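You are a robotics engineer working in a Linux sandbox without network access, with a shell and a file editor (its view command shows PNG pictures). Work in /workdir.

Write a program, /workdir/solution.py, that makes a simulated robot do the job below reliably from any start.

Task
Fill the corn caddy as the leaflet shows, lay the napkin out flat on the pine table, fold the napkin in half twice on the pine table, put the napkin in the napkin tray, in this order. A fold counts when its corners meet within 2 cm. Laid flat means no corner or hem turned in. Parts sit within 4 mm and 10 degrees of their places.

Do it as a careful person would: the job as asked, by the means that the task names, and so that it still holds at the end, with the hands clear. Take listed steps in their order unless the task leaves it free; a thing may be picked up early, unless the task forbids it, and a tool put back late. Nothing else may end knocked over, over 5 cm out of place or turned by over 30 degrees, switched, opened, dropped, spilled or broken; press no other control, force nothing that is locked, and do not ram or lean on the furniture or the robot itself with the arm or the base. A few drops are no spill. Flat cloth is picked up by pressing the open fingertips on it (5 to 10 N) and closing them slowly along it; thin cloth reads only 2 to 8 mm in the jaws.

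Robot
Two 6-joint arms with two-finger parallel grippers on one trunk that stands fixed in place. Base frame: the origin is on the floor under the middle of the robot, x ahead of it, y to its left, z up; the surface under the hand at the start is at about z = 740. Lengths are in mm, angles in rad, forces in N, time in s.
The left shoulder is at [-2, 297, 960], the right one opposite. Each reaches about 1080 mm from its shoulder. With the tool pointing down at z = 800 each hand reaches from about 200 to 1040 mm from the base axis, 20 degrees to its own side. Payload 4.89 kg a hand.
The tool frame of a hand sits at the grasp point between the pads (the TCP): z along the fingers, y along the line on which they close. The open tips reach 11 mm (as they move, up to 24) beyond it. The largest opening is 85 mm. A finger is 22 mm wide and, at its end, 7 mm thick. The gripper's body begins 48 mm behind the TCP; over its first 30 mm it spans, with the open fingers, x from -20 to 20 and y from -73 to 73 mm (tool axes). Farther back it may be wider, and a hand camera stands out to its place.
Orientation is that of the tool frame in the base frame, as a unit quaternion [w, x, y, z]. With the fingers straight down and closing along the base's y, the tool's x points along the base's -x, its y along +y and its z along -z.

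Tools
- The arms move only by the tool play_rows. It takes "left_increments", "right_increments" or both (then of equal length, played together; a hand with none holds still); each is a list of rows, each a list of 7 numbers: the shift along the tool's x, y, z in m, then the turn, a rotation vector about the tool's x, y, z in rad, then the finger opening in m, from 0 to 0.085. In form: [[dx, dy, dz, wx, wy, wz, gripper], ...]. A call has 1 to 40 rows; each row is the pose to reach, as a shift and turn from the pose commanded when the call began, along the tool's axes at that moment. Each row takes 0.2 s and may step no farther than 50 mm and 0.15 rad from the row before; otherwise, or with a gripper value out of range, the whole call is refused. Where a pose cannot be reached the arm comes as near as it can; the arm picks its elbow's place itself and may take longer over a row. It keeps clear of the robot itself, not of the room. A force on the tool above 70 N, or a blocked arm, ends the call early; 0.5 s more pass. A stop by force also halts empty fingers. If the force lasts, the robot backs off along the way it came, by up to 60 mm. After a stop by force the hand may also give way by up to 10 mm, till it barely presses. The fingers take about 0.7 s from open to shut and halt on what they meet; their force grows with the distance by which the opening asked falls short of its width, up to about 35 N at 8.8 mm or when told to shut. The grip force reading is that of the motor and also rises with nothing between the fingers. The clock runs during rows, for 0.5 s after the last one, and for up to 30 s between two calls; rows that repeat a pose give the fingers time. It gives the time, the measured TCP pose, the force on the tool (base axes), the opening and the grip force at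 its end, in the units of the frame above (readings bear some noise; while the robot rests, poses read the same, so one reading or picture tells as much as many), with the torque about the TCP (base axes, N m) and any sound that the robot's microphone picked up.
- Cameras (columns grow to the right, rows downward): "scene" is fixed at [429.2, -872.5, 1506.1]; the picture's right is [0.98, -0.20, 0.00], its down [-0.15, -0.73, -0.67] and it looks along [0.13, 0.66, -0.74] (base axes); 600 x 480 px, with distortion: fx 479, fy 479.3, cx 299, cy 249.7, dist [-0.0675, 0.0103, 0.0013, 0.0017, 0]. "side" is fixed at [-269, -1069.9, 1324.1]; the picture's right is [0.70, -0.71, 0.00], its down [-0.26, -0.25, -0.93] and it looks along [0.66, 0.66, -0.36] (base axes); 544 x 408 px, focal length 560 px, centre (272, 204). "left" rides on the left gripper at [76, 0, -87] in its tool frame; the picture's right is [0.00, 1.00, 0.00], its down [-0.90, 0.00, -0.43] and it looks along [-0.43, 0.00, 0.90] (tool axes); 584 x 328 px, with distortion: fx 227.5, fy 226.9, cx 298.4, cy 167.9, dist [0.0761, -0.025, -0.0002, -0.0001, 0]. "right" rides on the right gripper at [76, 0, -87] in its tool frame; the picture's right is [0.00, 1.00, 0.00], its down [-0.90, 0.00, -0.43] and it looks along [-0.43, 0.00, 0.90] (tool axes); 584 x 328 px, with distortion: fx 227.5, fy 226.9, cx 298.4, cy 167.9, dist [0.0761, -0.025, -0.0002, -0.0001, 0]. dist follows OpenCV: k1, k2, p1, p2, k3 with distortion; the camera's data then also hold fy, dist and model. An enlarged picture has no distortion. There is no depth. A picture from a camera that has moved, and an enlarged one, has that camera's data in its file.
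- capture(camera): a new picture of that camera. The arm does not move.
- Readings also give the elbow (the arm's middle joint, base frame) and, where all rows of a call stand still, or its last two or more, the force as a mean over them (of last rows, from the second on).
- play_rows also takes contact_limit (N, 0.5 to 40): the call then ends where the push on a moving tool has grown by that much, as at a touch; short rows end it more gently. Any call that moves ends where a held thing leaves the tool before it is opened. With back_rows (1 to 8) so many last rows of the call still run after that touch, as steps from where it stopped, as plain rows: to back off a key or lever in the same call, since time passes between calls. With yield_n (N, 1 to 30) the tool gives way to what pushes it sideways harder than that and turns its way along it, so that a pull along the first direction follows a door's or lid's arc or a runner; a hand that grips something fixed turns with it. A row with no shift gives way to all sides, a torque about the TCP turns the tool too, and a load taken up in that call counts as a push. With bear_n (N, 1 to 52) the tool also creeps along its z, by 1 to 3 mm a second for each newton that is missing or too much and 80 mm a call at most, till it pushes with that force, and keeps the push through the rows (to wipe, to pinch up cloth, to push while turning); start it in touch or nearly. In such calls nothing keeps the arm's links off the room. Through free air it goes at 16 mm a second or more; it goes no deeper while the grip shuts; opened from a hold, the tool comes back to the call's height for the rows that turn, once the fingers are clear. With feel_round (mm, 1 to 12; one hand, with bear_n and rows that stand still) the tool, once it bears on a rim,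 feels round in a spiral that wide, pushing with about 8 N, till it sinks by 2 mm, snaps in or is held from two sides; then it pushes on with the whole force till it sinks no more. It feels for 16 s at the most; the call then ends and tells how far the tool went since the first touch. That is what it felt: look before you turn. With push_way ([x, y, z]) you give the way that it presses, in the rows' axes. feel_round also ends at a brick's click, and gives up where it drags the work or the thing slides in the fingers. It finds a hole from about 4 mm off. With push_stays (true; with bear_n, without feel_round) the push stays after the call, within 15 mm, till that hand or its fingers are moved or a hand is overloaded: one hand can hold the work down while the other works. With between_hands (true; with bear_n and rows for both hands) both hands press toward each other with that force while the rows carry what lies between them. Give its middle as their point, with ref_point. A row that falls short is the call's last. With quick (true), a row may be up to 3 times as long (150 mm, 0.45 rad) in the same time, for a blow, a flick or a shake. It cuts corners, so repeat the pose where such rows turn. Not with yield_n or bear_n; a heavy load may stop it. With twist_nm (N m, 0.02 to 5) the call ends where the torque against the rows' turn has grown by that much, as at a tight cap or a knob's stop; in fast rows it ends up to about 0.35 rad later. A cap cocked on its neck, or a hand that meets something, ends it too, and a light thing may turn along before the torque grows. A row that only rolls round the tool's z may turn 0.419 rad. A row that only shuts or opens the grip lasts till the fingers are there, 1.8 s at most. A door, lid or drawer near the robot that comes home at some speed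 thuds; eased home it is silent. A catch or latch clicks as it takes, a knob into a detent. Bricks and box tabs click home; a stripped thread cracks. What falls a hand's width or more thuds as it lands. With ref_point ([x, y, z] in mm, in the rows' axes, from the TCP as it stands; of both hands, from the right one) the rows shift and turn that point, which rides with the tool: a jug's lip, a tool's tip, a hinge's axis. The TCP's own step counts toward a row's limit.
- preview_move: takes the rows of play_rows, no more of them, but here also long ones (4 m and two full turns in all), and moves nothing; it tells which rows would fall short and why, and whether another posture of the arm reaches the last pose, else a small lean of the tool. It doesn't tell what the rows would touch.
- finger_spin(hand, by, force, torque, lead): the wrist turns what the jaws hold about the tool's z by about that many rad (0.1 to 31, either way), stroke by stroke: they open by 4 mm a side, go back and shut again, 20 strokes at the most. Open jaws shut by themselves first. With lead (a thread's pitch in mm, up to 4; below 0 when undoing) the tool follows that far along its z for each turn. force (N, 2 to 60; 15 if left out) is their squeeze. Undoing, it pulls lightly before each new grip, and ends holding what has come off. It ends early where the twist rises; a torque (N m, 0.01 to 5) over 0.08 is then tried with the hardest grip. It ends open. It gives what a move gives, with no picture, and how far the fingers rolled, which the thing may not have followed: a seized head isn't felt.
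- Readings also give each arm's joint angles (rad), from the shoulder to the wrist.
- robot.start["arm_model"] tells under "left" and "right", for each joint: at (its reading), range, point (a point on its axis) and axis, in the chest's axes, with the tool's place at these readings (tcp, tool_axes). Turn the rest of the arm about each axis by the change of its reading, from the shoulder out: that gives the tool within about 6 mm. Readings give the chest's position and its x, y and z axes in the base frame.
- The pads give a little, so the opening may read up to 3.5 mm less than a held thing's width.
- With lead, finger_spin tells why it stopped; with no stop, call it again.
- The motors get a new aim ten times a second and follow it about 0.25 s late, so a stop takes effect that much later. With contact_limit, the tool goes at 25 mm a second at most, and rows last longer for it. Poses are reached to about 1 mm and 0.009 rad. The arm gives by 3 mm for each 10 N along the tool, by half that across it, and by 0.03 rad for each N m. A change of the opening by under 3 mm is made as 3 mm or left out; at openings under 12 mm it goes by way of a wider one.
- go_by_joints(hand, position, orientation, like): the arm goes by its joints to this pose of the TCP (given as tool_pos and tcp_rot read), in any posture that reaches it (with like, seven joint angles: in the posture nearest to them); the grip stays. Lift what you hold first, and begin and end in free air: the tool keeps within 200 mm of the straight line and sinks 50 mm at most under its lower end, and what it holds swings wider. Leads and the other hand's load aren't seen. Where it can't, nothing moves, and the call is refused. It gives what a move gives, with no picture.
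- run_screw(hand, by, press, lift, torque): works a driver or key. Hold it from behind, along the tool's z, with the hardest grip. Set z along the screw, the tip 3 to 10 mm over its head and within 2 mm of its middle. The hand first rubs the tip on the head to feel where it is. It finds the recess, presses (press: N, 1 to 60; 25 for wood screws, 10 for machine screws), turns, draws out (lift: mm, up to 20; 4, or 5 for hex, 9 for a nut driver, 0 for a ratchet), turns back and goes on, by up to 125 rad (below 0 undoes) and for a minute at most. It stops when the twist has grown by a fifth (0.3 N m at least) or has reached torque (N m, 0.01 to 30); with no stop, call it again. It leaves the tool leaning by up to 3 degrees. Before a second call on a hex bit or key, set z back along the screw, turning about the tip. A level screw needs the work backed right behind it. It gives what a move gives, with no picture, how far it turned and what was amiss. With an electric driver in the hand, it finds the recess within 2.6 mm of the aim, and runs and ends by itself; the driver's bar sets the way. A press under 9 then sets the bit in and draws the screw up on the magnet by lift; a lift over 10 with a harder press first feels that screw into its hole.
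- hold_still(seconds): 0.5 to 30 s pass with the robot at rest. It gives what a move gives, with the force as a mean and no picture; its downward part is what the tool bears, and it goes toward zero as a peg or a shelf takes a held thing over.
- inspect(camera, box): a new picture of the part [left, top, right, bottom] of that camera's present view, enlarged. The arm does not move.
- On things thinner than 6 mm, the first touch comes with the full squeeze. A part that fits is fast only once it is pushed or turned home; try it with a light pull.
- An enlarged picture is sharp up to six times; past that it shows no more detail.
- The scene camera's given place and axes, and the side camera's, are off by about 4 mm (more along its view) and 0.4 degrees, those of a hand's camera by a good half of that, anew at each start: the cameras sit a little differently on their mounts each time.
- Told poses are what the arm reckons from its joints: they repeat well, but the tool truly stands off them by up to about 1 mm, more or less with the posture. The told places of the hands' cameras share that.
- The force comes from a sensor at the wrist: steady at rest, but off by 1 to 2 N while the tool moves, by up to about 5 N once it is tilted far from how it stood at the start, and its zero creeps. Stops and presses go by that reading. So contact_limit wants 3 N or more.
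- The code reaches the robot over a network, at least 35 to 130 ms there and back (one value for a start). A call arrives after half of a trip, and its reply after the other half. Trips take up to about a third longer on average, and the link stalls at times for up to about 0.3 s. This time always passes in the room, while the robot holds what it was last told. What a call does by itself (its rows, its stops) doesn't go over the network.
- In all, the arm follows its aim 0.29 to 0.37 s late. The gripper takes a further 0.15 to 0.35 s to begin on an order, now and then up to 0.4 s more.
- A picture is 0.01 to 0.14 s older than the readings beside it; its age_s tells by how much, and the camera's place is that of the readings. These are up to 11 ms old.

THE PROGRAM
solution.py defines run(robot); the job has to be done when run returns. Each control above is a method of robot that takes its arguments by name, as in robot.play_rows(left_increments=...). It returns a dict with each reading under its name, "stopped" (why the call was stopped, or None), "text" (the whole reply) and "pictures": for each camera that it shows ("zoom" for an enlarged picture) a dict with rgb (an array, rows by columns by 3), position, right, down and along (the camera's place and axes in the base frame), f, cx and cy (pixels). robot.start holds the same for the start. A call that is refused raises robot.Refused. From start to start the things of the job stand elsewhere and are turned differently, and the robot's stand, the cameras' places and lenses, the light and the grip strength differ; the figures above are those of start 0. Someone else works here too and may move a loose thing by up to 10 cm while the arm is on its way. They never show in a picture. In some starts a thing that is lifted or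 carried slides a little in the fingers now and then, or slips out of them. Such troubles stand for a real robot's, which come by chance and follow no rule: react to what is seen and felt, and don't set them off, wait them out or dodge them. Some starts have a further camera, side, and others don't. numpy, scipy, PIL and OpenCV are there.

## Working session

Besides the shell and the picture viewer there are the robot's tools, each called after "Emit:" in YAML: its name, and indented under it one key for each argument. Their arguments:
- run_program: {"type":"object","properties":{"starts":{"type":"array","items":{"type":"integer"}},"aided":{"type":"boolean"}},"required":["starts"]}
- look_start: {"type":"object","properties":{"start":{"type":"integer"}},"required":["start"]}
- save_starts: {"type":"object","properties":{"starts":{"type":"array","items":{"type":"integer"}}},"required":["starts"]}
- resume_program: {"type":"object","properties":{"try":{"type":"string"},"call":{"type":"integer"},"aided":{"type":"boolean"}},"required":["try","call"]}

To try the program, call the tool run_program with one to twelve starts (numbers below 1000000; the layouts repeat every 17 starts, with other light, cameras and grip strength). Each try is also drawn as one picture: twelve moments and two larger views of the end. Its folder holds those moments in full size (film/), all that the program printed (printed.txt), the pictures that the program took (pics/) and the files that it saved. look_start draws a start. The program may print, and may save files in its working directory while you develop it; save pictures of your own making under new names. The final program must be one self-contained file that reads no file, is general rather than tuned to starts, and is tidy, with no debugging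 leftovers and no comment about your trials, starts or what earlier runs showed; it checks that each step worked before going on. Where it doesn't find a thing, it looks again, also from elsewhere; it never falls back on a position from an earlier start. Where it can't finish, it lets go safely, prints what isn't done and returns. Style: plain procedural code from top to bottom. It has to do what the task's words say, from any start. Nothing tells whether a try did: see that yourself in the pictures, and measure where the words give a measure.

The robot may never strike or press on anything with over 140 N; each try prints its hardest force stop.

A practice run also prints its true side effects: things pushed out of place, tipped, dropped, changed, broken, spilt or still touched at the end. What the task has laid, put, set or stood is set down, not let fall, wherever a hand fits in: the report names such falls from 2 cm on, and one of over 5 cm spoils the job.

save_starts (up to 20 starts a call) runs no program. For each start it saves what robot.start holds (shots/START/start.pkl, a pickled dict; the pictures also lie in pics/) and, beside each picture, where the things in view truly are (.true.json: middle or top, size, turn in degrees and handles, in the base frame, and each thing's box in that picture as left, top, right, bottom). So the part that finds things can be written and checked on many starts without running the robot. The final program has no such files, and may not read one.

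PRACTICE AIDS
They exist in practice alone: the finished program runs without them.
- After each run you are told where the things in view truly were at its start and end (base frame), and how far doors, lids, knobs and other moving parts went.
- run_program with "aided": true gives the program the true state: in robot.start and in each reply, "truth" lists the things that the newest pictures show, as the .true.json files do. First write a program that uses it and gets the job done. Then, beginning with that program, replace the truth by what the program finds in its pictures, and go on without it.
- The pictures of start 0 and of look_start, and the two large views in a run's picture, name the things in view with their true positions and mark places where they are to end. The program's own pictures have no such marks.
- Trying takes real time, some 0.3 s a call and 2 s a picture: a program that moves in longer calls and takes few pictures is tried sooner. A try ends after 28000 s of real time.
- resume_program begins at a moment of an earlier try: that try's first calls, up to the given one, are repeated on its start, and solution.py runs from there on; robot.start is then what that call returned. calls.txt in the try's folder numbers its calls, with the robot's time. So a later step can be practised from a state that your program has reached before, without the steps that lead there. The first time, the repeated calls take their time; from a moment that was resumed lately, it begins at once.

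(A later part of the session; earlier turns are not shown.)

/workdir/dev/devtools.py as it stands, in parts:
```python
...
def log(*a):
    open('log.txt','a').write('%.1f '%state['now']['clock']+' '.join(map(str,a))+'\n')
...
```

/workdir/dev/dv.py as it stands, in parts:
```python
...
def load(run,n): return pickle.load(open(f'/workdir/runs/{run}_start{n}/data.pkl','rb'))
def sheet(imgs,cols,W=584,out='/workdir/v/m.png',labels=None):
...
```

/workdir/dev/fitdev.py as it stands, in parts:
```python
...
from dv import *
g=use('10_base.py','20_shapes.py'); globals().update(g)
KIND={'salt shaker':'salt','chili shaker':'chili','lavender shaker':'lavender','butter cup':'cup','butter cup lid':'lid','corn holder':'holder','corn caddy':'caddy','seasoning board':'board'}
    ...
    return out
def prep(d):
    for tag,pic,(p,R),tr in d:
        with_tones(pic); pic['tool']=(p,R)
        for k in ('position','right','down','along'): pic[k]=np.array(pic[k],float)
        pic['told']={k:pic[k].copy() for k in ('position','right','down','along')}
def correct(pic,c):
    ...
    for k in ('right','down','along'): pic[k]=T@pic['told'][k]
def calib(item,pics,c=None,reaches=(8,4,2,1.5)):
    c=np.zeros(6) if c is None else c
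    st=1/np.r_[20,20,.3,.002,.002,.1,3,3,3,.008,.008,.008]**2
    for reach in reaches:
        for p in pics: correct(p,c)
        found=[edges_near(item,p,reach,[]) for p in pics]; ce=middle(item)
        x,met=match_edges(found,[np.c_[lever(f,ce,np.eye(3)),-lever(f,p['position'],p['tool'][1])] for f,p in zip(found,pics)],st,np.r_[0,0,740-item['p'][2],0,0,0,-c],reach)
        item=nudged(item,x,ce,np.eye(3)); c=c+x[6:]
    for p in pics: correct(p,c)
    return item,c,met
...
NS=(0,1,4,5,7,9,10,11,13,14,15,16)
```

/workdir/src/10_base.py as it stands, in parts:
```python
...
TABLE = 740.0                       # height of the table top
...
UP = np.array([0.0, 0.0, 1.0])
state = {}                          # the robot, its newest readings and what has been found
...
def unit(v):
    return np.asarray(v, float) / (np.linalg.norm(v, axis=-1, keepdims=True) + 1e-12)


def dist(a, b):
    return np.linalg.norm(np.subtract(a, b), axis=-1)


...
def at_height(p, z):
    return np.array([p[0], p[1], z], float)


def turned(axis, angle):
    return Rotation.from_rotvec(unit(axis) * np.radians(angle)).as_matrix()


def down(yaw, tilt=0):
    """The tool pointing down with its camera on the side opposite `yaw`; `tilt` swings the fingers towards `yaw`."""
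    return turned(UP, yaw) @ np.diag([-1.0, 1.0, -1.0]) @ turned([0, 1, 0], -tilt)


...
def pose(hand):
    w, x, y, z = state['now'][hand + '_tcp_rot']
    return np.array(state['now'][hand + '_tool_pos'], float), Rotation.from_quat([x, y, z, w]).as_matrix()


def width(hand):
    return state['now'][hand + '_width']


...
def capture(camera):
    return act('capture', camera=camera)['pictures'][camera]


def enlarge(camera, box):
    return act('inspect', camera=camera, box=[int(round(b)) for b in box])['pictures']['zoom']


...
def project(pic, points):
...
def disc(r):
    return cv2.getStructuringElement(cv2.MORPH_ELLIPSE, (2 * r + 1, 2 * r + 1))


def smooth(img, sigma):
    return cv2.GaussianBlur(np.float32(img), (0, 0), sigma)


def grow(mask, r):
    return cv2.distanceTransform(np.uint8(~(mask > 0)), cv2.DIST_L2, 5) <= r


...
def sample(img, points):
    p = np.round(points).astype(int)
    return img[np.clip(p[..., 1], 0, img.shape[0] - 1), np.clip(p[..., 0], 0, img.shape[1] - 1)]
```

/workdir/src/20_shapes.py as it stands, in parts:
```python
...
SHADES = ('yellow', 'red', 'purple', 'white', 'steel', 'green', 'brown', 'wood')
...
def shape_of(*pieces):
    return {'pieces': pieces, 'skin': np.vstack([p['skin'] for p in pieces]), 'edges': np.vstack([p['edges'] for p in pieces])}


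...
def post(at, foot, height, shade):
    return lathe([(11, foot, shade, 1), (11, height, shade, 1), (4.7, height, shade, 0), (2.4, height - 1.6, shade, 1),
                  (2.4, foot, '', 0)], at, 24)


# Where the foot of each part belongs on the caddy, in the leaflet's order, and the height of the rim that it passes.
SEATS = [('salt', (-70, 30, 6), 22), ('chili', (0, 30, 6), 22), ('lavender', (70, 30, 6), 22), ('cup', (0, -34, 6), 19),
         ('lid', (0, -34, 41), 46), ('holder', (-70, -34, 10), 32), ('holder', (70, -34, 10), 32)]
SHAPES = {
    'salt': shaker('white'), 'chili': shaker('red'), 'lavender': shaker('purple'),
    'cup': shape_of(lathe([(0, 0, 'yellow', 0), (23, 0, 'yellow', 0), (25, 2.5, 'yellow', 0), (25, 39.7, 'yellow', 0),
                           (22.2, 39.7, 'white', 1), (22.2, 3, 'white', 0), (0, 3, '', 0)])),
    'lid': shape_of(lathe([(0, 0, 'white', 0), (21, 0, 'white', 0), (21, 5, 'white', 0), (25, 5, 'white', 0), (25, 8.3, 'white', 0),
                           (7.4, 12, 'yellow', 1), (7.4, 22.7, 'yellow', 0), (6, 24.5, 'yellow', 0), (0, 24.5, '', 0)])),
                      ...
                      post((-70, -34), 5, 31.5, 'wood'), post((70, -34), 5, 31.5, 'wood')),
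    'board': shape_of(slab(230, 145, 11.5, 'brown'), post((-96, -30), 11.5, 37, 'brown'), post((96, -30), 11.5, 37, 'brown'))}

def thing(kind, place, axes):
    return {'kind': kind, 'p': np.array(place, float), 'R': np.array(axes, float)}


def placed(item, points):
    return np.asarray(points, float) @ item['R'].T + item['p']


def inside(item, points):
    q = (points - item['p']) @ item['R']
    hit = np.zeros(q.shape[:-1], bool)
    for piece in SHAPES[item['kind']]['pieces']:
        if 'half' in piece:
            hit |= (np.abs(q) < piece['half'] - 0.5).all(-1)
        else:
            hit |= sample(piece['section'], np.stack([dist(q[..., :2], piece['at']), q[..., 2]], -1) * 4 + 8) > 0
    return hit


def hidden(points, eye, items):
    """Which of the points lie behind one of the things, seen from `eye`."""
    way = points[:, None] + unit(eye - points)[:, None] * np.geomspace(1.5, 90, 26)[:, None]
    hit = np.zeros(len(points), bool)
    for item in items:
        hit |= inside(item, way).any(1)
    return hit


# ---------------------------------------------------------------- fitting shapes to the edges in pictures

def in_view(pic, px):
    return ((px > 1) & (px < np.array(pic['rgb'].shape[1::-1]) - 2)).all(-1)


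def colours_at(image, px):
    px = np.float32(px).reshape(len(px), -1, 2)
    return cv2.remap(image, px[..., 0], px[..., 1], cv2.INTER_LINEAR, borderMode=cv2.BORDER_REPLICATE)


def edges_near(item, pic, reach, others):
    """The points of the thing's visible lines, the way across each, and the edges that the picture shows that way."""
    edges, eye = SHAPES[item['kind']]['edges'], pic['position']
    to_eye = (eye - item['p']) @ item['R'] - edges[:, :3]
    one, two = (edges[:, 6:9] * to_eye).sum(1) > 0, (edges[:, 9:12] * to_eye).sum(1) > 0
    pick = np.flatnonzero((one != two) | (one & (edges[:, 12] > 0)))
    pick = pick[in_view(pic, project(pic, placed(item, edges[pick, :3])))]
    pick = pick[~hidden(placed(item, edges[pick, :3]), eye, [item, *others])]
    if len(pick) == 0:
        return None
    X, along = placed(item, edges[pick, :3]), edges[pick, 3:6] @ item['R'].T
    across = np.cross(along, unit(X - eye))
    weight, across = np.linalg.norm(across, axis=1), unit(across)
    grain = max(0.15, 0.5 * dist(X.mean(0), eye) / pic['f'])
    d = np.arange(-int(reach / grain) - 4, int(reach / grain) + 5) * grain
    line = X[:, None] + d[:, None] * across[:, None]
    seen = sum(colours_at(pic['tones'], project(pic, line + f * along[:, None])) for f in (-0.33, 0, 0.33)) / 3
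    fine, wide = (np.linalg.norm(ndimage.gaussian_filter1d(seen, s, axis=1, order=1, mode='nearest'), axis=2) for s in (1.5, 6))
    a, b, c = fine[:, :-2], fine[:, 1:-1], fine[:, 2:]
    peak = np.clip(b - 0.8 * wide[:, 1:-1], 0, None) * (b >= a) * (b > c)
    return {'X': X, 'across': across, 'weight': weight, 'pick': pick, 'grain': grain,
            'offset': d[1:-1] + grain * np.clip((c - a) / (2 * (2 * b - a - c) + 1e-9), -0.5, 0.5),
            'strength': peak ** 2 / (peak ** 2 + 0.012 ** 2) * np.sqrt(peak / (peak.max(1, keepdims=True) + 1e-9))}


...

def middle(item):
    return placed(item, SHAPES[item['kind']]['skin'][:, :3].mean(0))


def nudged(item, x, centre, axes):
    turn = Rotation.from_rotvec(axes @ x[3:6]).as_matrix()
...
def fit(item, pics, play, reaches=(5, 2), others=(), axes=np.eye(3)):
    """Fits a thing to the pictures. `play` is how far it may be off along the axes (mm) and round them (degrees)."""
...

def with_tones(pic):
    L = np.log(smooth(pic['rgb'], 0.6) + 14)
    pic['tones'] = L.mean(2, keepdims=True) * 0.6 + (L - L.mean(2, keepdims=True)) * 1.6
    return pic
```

View /workdir/v/m.png

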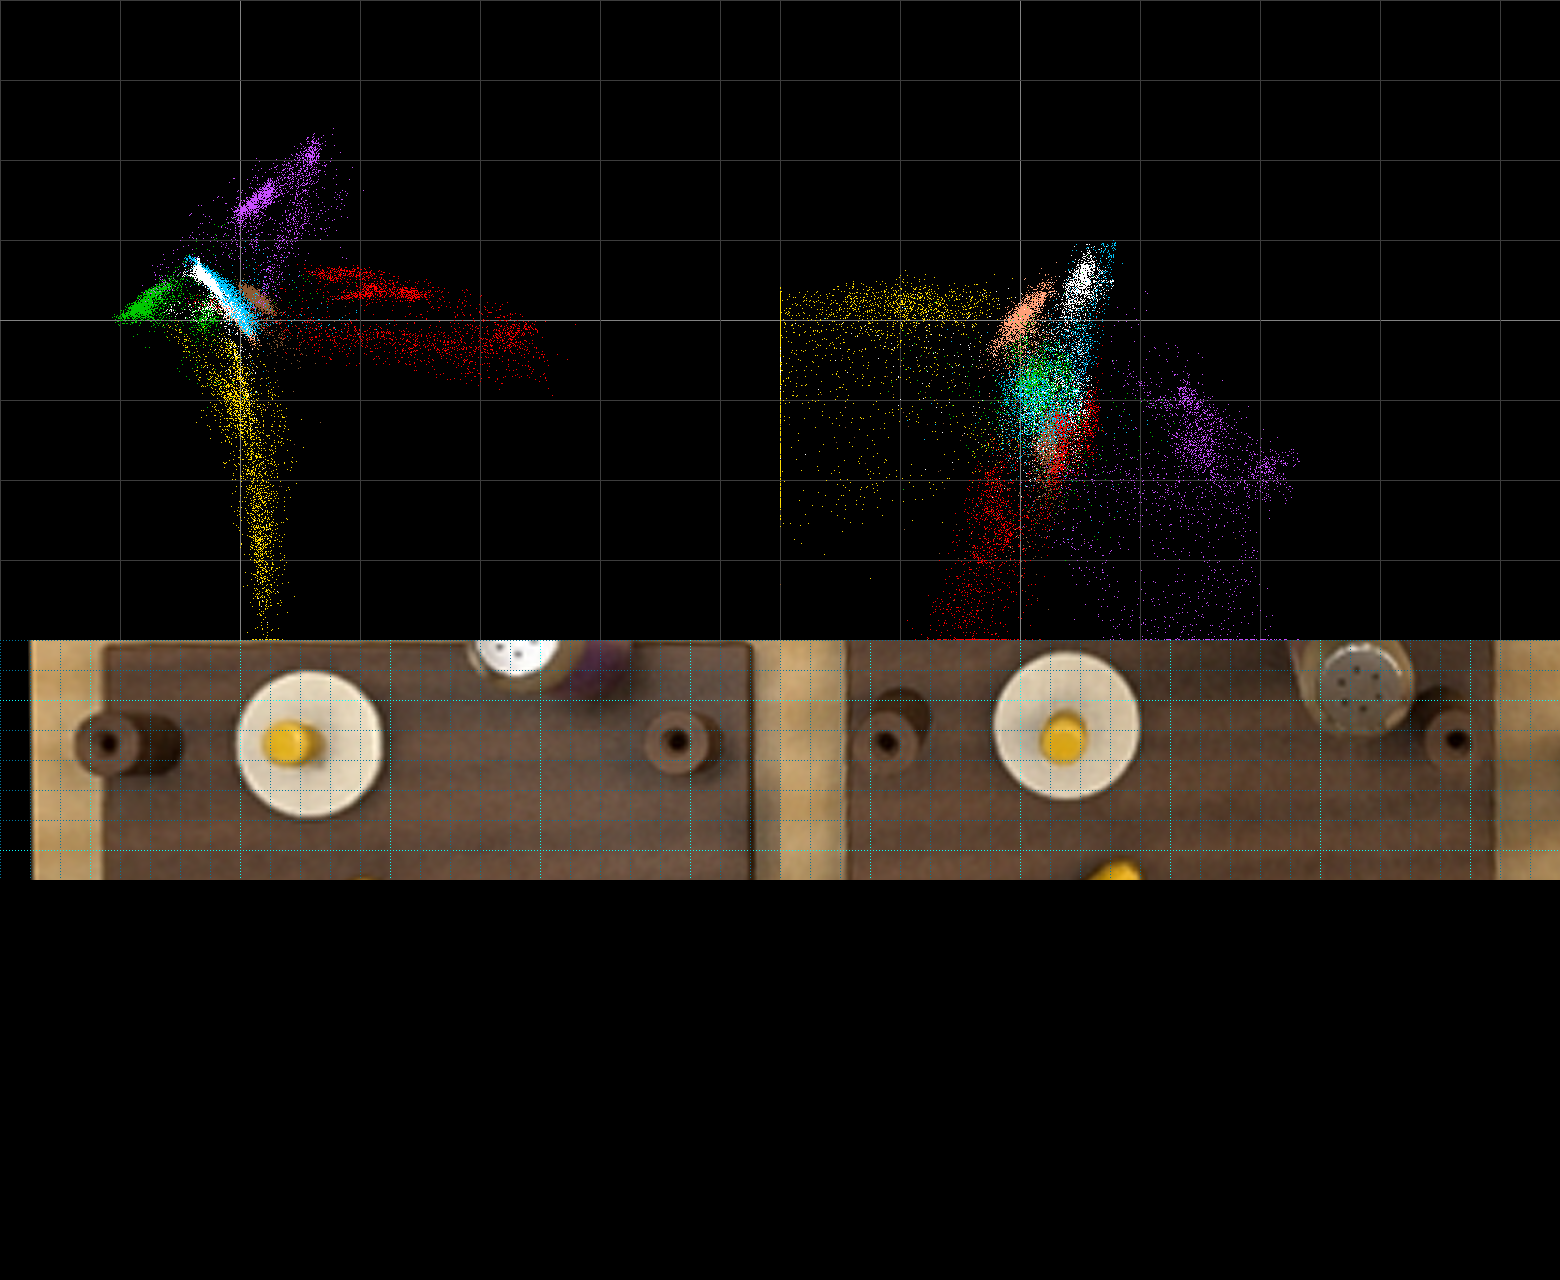

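```bash
cd /workdir
python3 - <<'E'
s=open('/workdir/src/20_shapes.py').read()
s=s.replace("post((-96, -30), 11.5, 37, 'brown'), post((96, -30), 11.5, 37, 'brown')","post((-95, -36), 11.5, 37, 'brown'), post((95, -36), 11.5, 37, 'brown')")
a=s.index("def hidden("); b=s.index("# ---------------------------------------------------------------- fitting")
s=s[:a]+'''def hidden(points, eye, items):
    """Which of the points lie behind one of the things, seen from `eye`."""
    hit = np.zeros(len(points), bool)
    sight = unit(eye - points)
    for item in items:
        ahead = ((middle(item) - points) * sight).sum(1)
        near = dist(points + ahead[:, None] * sight, middle(item)) < SHAPES[item['kind']]['reach']
        steps = np.clip(ahead[near] - SHAPES[item['kind']]['reach'], 0, None)[:, None] + np.geomspace(1.5, 90, 26)
        hit[near] |= inside(item, points[near, None] + sight[near, None] * steps[..., None]).any(1)
    return hit


def reach_of_tips(opening):
    return np.sqrt(57 ** 2 - (opening / 2 - 6.5) ** 2) - 32.4


def hand_boxes(opening):
    """The hand as boxes in its tool frame, each as its lowest and highest corner; the fingers' come first."""
    y, z = opening / 2, reach_of_tips(opening)
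    finger = np.array([[(-11, y, z - 38), (11, y + 7, z)], [(-8, y + 7, z - 42), (8, y + 13.5, z - 6)],
                       [(-14, y, z - 60), (14, y + 32, z - 40)], [(-19, 8, -95), (19, max(y + 32, 67), z - 60)]])
    body = [[(-20, -42, -90), (20, 42, -47)], [(-54, -18, -123), (-32, 18, -80)], [(38, -22, -117), (99, 22, -79)],
            [(-38, -38, -200), (38, 38, -85)], [(-55, -55, -290), (55, 55, -200)]]
    return np.vstack([finger, np.sort(finger * (1, -1, 1), axis=1), body])


def behind_fingers(pic, points):
    p, R = pic['tool']
    eye = (pic['position'] - p) @ R
    boxes = hand_boxes(pic['opening'])[:8] + [[-1.0], [1.0]]
    t = (boxes - eye) / ((points - p) @ R - eye + 1e-9)[:, None, None]
    enter, leave = t.min(2).max(2), t.max(2).min(2)
    return ((enter < leave) & (enter < 1) & (leave > 0)).any(1)


'''+s[b:]
s=s.replace('''    return {'pieces': pieces, 'skin': np.vstack([p['skin'] for p in pieces]), 'edges': np.vstack([p['edges'] for p in pieces])}
''','''    skin = np.vstack([p['skin'] for p in pieces])
    centre = (skin[:, :3].min(0) + skin[:, :3].max(0)) / 2
    evenly = np.searchsorted(np.cumsum(skin[:, 6]), (np.arange(240) + 0.5) * skin[:, 6].sum() / 240)
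    return {'pieces': pieces, 'skin': skin, 'spots': skin[evenly], 'edges': np.vstack([p['edges'] for p in pieces]),
            'middle': centre, 'reach': dist(skin[:, :3], centre).max()}
''')
s=s.replace('''def middle(item):
    return placed(item, SHAPES[item['kind']]['skin'][:, :3].mean(0))


''','')
s=s.replace('''def inside(item''','''def middle(item):
    return placed(item, SHAPES[item['kind']]['middle'])


def inside(item''')
s=s.replace('''    pick = pick[in_view(pic, project(pic, placed(item, edges[pick, :3])))]
''','''    pick = pick[in_view(pic, placed(item, edges[pick, :3]))]
''')
s=s.replace('''def in_view(pic, px):
    return ((px > 1) & (px < np.array(pic['rgb'].shape[1::-1]) - 2)).all(-1)
''','''def in_view(pic, points):
    px = project(pic, points)
    return ((px > 1) & (px < np.array(pic['rgb'].shape[1::-1]) - 2)).all(-1) & ~behind_fingers(pic, points)
''')
a=s.index("def with_tones(")
s=s[:a].rstrip()+'\n'
open('/workdir/src/20_shapes.py','w').write(s)
E
cat > src/30_finding.py <<'E'


# ---------------------------------------------------------------- finding things

def ramp(value, low, high):
    return np.clip((value - low) / (high - low), 0, 1)


def develop(pic):
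    """Adds the picture's tones, and for each of SHADES how much each pixel looks like it, judged against the pine."""
    L = np.log(smooth(pic['rgb'], 0.6) + 6)
    tint = np.dstack([L[..., 0] - L[..., 1], L[..., 2] - L[..., 1], L[..., 1]])
    pine = (np.abs(tint[..., :2] - (0.21, -0.4)) < (0.09, 0.13)).all(2) & (tint[..., 2] > np.percentile(tint[..., 2], 80) - 0.5)
    r, b, light = np.moveaxis(tint - (np.median(tint[pine], 0) if pine.mean() > 0.05 else (0.21, -0.4, 5)), 2, 0)
    neutral = ramp(np.abs(r + 0.55 * b), 0.14, 0.07) * ramp(b, 0.6, 0.45)
    white = neutral * ramp(b - 0.15 * np.abs(light), 0.03, 0.15)
    pic['shades'] = np.float32(np.dstack([
        ramp(b, -0.15, -0.45) * ramp(r, 0.45, 0.3), ramp(r, 0.15, 0.4) * ramp(b, 0.55, 0.4) * ramp(b + r, -0.3, 0),
        ramp(b, 0.35, 0.6) * ramp(r, -0.25, -0.1), white, np.maximum(white, neutral * ramp(light, -0.15, -0.4)),
        ramp(-r - 0.6 * b, 0.08, 0.22) * ramp(b, -0.3, -0.15),
        ramp(light, -0.3, -0.55) * ramp(r + 0.55 * b, 0.03, 0.09) * ramp(r + b, 0.55, 0.4),
        ramp(np.hypot(r + 0.4 * b, 0.5 * b), 0.16, 0.09) * ramp(light, -1.0, -0.7)]))
    L = np.log(smooth(pic['rgb'], 0.6) + 14)
    pic['tones'] = 0.6 * L.mean(2, keepdims=True) + 1.6 * (L - L.mean(2, keepdims=True))
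    return pic


def mount(pic, error):
    """Sets a hand camera's place and axes right by the error of its mount (shift and turn, in the tool frame)."""
    R = pic['tool'][1]
    pic['position'] = pic['told'][0] + R @ error[:3]
    pic['right'], pic['down'], pic['along'] = Rotation.from_rotvec(R @ error[3:]).apply(pic['told'][1:])
    return pic


def photo(points=None, hand='right'):
    """A picture of a hand's camera: all of it, or enlarged so that it just holds the points."""
    p, R = pose(hand)
    if points is None:
        pic = capture(hand)
    else:
        first, (p0, R0) = state['lenses'][hand]
        px = project(first, (points - p) @ R @ R0.T + p0)
        size = np.array(first['rgb'].shape[1::-1], float)
        half = size * np.clip((np.ptp(px, axis=0) / size).max(), 1 / 6, 1) / 2
        centre = np.clip((px.min(0) + px.max(0)) / 2, half, size - half)
        pic = enlarge(hand, [*(centre - half), *(centre + half)])
    pic = {**pic, 'tool': (p, R), 'opening': width(hand), 'told': np.array([pic[k] for k in ('position', 'right', 'down', 'along')], float)}
    dev_keep(pic)  #dev
    return develop(mount(pic, state['mount'][hand]))


def surround(items, margin):
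    points = np.vstack([placed(item, SHAPES[item['kind']]['spots'][:, :3]) for item in items])
    return np.vstack([points + margin * step for step in np.vstack([np.eye(3), -np.eye(3)])])


def likeness(kind, places, axes, pics):
    """How well the pictures' shades agree with the thing at each of the places."""
    spots = SHAPES[kind]['spots']
    total, count = 0, 1e-6
    for pic in pics:
        points = places.mean(0) + spots[:, :3] @ axes.T
        facing = ((spots[:, 3:6] @ axes.T) * unit(pic['position'] - points)).sum(1)
        use = (facing > 0.2) & in_view(pic, points) & ~hidden(points, pic['position'], [thing(kind, places.mean(0), axes)])
        if use.any():
            px = np.round(project(pic, places[:, None] + spots[use, :3] @ axes.T)).astype(int)
            shades = pic['shades'][np.clip(px[..., 1], 0, pic['rgb'].shape[0] - 1), np.clip(px[..., 0], 0, pic['rgb'].shape[1] - 1),
                                   spots[use, 7].astype(int)]
            total, count = total + shades @ facing[use], count + facing[use].sum()
    return total / count + np.zeros(len(places))


def silhouette(pic, item, shade=None):
    skin = SHAPES[item['kind']]['skin']
    px = np.round(project(pic, placed(item, skin[:, :3] if shade is None else skin[skin[:, 7] == shade, :3]))).astype(int)
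    mask = np.zeros(pic['rgb'].shape[:2], np.uint8)
    px = px[((px >= 0) & (px < mask.shape[::-1])).all(1)]
    mask[px[:, 1], px[:, 0]] = 1
    return grow(mask, 1 + 3.5 * pic['f'] / dist(item['p'], pic['position']))


def account_for(item, pics):
    """Takes a thing that has been found out of the pictures' shades, so that it is not found again."""
    for pic in pics:
        for shade in set(SHAPES[item['kind']]['skin'][:, 7].astype(int)):
            pic['shades'][silhouette(pic, item, shade), shade] = 0


def patches(shade, pics, centre, half, heights, size, most):
    """The places where all pictures show the shade over about `size`, clearest first."""
    g = np.arange(-half, half, 3.0)
    cells = centre[:2] + np.dstack(np.meshgrid(g, g)).reshape(-1, 2)
    votes = []
    for z in heights:
        points = np.c_[cells, np.full(len(cells), z)]
        maps, views = [], []
        for pic in pics:
            px = project(pic, points)
            views.append(((px >= 0) & (px < pic['rgb'].shape[1::-1])).all(1).reshape(len(g), -1))
            maps.append(smooth(sample(pic['shades'][..., SHADES.index(shade)], px).reshape(len(g), -1) * views[-1], size / 12))
        count = np.sum(views, 0)
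        votes.append((np.sum(np.sqrt(maps) * views, 0) / np.maximum(count, min(len(pics), 2))) ** 2)
    vote = np.max(votes, 0)
    peaks = np.flatnonzero((vote == cv2.dilate(vote, disc(int(size / 4) + 1))) & (vote > 0.12))
    chosen = []
    for k in peaks[np.argsort(-vote.flat[peaks])]:
        if len(chosen) < most and all(dist(cells[k], other) > size * 0.7 for other in chosen):
            chosen.append(cells[k])
    return chosen


def search(kind, near, z, postures, span, pics):
    """The thing in each posture at its likeliest place with its middle about `near`, likeliest first."""
    g = np.linspace(-span, span, 9)
    shifts = np.dstack([*np.meshgrid(g, g), np.zeros((9, 9))]).reshape(-1, 3)
    found = []
    for axes in postures:
        skin = SHAPES[kind]['skin'][:, :3] @ axes.T
        places = at_height(near - (axes @ SHAPES[kind]['middle'])[:2], z - skin[:, 2].min()) + shifts
        like = likeness(kind, places, axes, pics)
        found.append({**thing(kind, places[like.argmax()], axes), 'like': like.max()})
    return sorted(found, key=lambda item: -item['like'])


def rated(item, pics):
    like = likeness(item['kind'], item['p'][None], item['R'], pics)[0]
    return {**item, 'like': like, 'merit': item['met'] + 0.5 * like}


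FLAT = (8, 8, 0.2, 0.05, 0.05, 6)   # the play of a thing that stands flat on the table
LOOSE = (8, 8, 4, 12, 12, 12)       # and of one that may lean


def find_base(kind, pics, centre, half):
    """Finds the caddy or the seasoning board."""
    found = []
    for near in patches({'caddy': 'green', 'board': 'brown'}[kind], pics, centre, half, [TABLE + 8], 170, 3):
        rough = search(kind, near, TABLE, [turned(UP, a) for a in range(0, 360, 12)], 32, pics)[0]
        for flip in (0, 180):
            close = search(kind, rough['p'][:2], TABLE, [turned(UP, flip + a) @ rough['R'] for a in range(-6, 7, 3)], 8, pics)[0]
            found.append(rated(fit(close, pics, FLAT, (9, 4, 2)), pics))
    best = max(found, key=lambda item: item['merit'], default=None)
    return best if best and best['met'] > 0.3 and best['like'] > 0.35 else None


def support(point, bases):
    """The height of what a thing at this point rests on."""
    for base in bases:
        half = SHAPES[base['kind']]['pieces'][0]['half']
        if (np.abs((at_height(point, TABLE) - base['p']) @ base['R']) < half + 1).all():
            return TABLE + half[2] + 0.5
    return TABLE


def find_part(kind, pics, centre, half, known):
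    """Finds a loose part, standing or lying, among what is not yet accounted for."""
    shade = {'salt': 'white', 'chili': 'red', 'lavender': 'purple', 'lid': 'white'}.get(kind, 'yellow')
    bases = [item for item in known if item['kind'] in ('caddy', 'board')]
    lying = [turned(UP, a) @ turned([0, 1, 0], 90) for a in range(0, 360, 20)]
    postures = {'holder': lying, 'lid': [np.eye(3)]}.get(kind, [np.eye(3), *lying])
    places = patches(shade, pics, centre, half, TABLE + np.array([9, 19, 30, 42]), 18 if kind == 'holder' else 30, 6)
    if kind == 'salt':
        places += patches('steel', pics, centre, half, TABLE + np.array([60, 72]), 26, 4)
    rough = []
    for near in places:
        found = search(kind, near, support(near, bases), postures, 16, pics)
        upright = [item for item in found[2:] if item['R'][2, 2] > 0.9]
        turned_round = [item for item in found if item['R'][:, 2] @ found[0]['R'][:, 2] < -0.9][:1]
        rough += found[:2] + upright + turned_round
    enough = max([item['like'] for item in rough], default=0) * (0.3 if kind == 'salt' else 0.6)
    found = [rated(fit(item, pics, LOOSE, (7, 4, 2), known), pics) for item in rough if item['like'] >= enough]
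    dev_found(kind, found)  #dev
    best = max(found, key=lambda item: item['merit'], default=None)
    return best if best and best['met'] > 0.25 and best['like'] > 0.2 else None
E
python3 - <<'E'
s=open('/workdir/dev/fitdev.py').read()
s=s.replace("g=use('10_base.py','20_shapes.py'); globals().update(g)","g=use('10_base.py','20_shapes.py','30_finding.py'); g['dev_found']=lambda k,f:g.__setitem__('LAST',f); globals().update(g)")
a=s.index("def prep("); b=s.index("def calib(")
s=s[:a]+'''def prep(d):
    for tag,pic,(p,R),tr in d:
        pic.update(tool=(p,R),opening=85,told=np.array([pic[k] for k in ('position','right','down','along')],float)); develop(mount(pic,np.zeros(6)))
correct=mount
'''+s[b:]
open('/workdir/dev/fitdev.py','w').write(s)
E
cat > dev/t.py <<'E'
exec(open('/workdir/dev/fitdev.py').read())
store=pickle.load(open('dev/fit021.pkl','rb')); ims=[]
cols=np.array([(255,220,0),(255,0,0),(200,80,255),(255,255,255),(0,90,160),(0,200,0),(120,60,30),(30,30,30)])
for n in NS:
    d=load('021',n); prep(d); c,items=store[n]
    for x in d: correct(x[1],c)
    pics=[d[k][1] for k in (1,3,5)]; t0=time.time()
    if n in(4,7,14,15): ims+=[np.uint8(np.clip(p['shades']@cols,0,255)) for p in pics[:2]]+[pics[1]['rgb']]
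    known=[]; out=''
    for kind in ('caddy','board','chili','lavender','cup','lid','holder','holder','salt'):
        f=find_base(kind,pics,items[0]['p']+[120,0,0],400) if kind in('caddy','board') else find_part(kind,pics,items[0]['p']+[150,0,0],330,known)
        if not f: out+=' %s NONE'%kind; continue
        t=min((i for i in items if i['kind']==kind),key=lambda i:dist(middle(i),middle(f))); ax=0 if kind in('caddy','board') else 2
        e=dist(middle(t),middle(f)); a=np.degrees(np.arccos(min(1,t['R'][:,ax]@f['R'][:,ax])))
        out+=' %s %d/%d'%(kind[:2],f['met']*100,f['like']*100)+('!%.0f,%.0f'%(e,a) if e>2.5 or a>6 else '')
        known.append(f); account_for(f,pics)
    print(n,out,round(time.time()-t0,1))
sheet(ims,3,500)
E
python3 dev/t.py
```

```text
0  ca 52/78!5,0 bo 36/81!12,0 ch 62/77 la 64/73 cu 64/73 li 91/95 ho 81/95 ho 73/98 sa 67/60 6.7
1  ca 52/77!5,0 bo 39/83!11,1 ch 59/92 la 64/59 cu 60/77 li 85/94 ho 76/97 ho 75/97 sa 75/90 6.7
4  ca 55/77!4,0 bo 38/84!12,1 ch 67/94 la 61/60 cu 60/69!3,5 li 89/94 ho 82/93 ho 71/95 sa 71/92!1,6 7.3
5  ca 63/80!3,0 bo 39/83!11,1 ch 68/84 la 65/71 cu 56/73!3,4 li 89/93 ho 79/97 ho 70/98 sa 78/93 7.3
7  ca 51/76!5,0 bo 36/75!11,1 ch 57/89 la 60/50 cu 51/65 li 81/94 ho 77/97 ho 65/87 sa 62/69 7.7
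9  ca 57/77!3,0 bo 39/84!11,1 ch 70/91 la 74/88 cu 64/79 li 91/91 ho 81/96 ho 80/96 sa 68/57 6.7
10  ca 57/79!4,0 bo 38/78!12,0 ch 66/78 la 70/88 cu 60/69 li 92/94 ho 83/97 ho 83/94 sa 74/66 6.7
11  ca 53/76!5,0 bo 38/81!11,1 ch 68/90 la 59/56 cu 69/71 li 90/92 ho 83/96 ho 71/98 sa 34/84!199,14 7.0
13  ca 63/80!3,0 board NONE ch 69/86 la 67/75 cu 56/63!4,5 li 88/93 ho 84/91 ho 75/96 sa 71/63 7.1
14  ca 54/77!4,0 bo 38/78!11,1 ch 58/82 la 62/73 cu 56/63!2,6 li 84/93 ho 80/98 ho 72/97 sa 48/99!384,87 6.6
15  ca 51/73!5,0 bo 37/81!11,2 ch 46/34!377,81 la 69/84 cu 53/54 li 78/93 ho 71/94 ho 69/97 sa 38/84!177,90 7.4
16  ca 64/81!3,0 bo 45/80!12,1 ch 73/82 la 72/81 cu 59/71!3,4 li 90/94 ho 77/97 ho 77/96 sa 46/97!248,84 6.3
```

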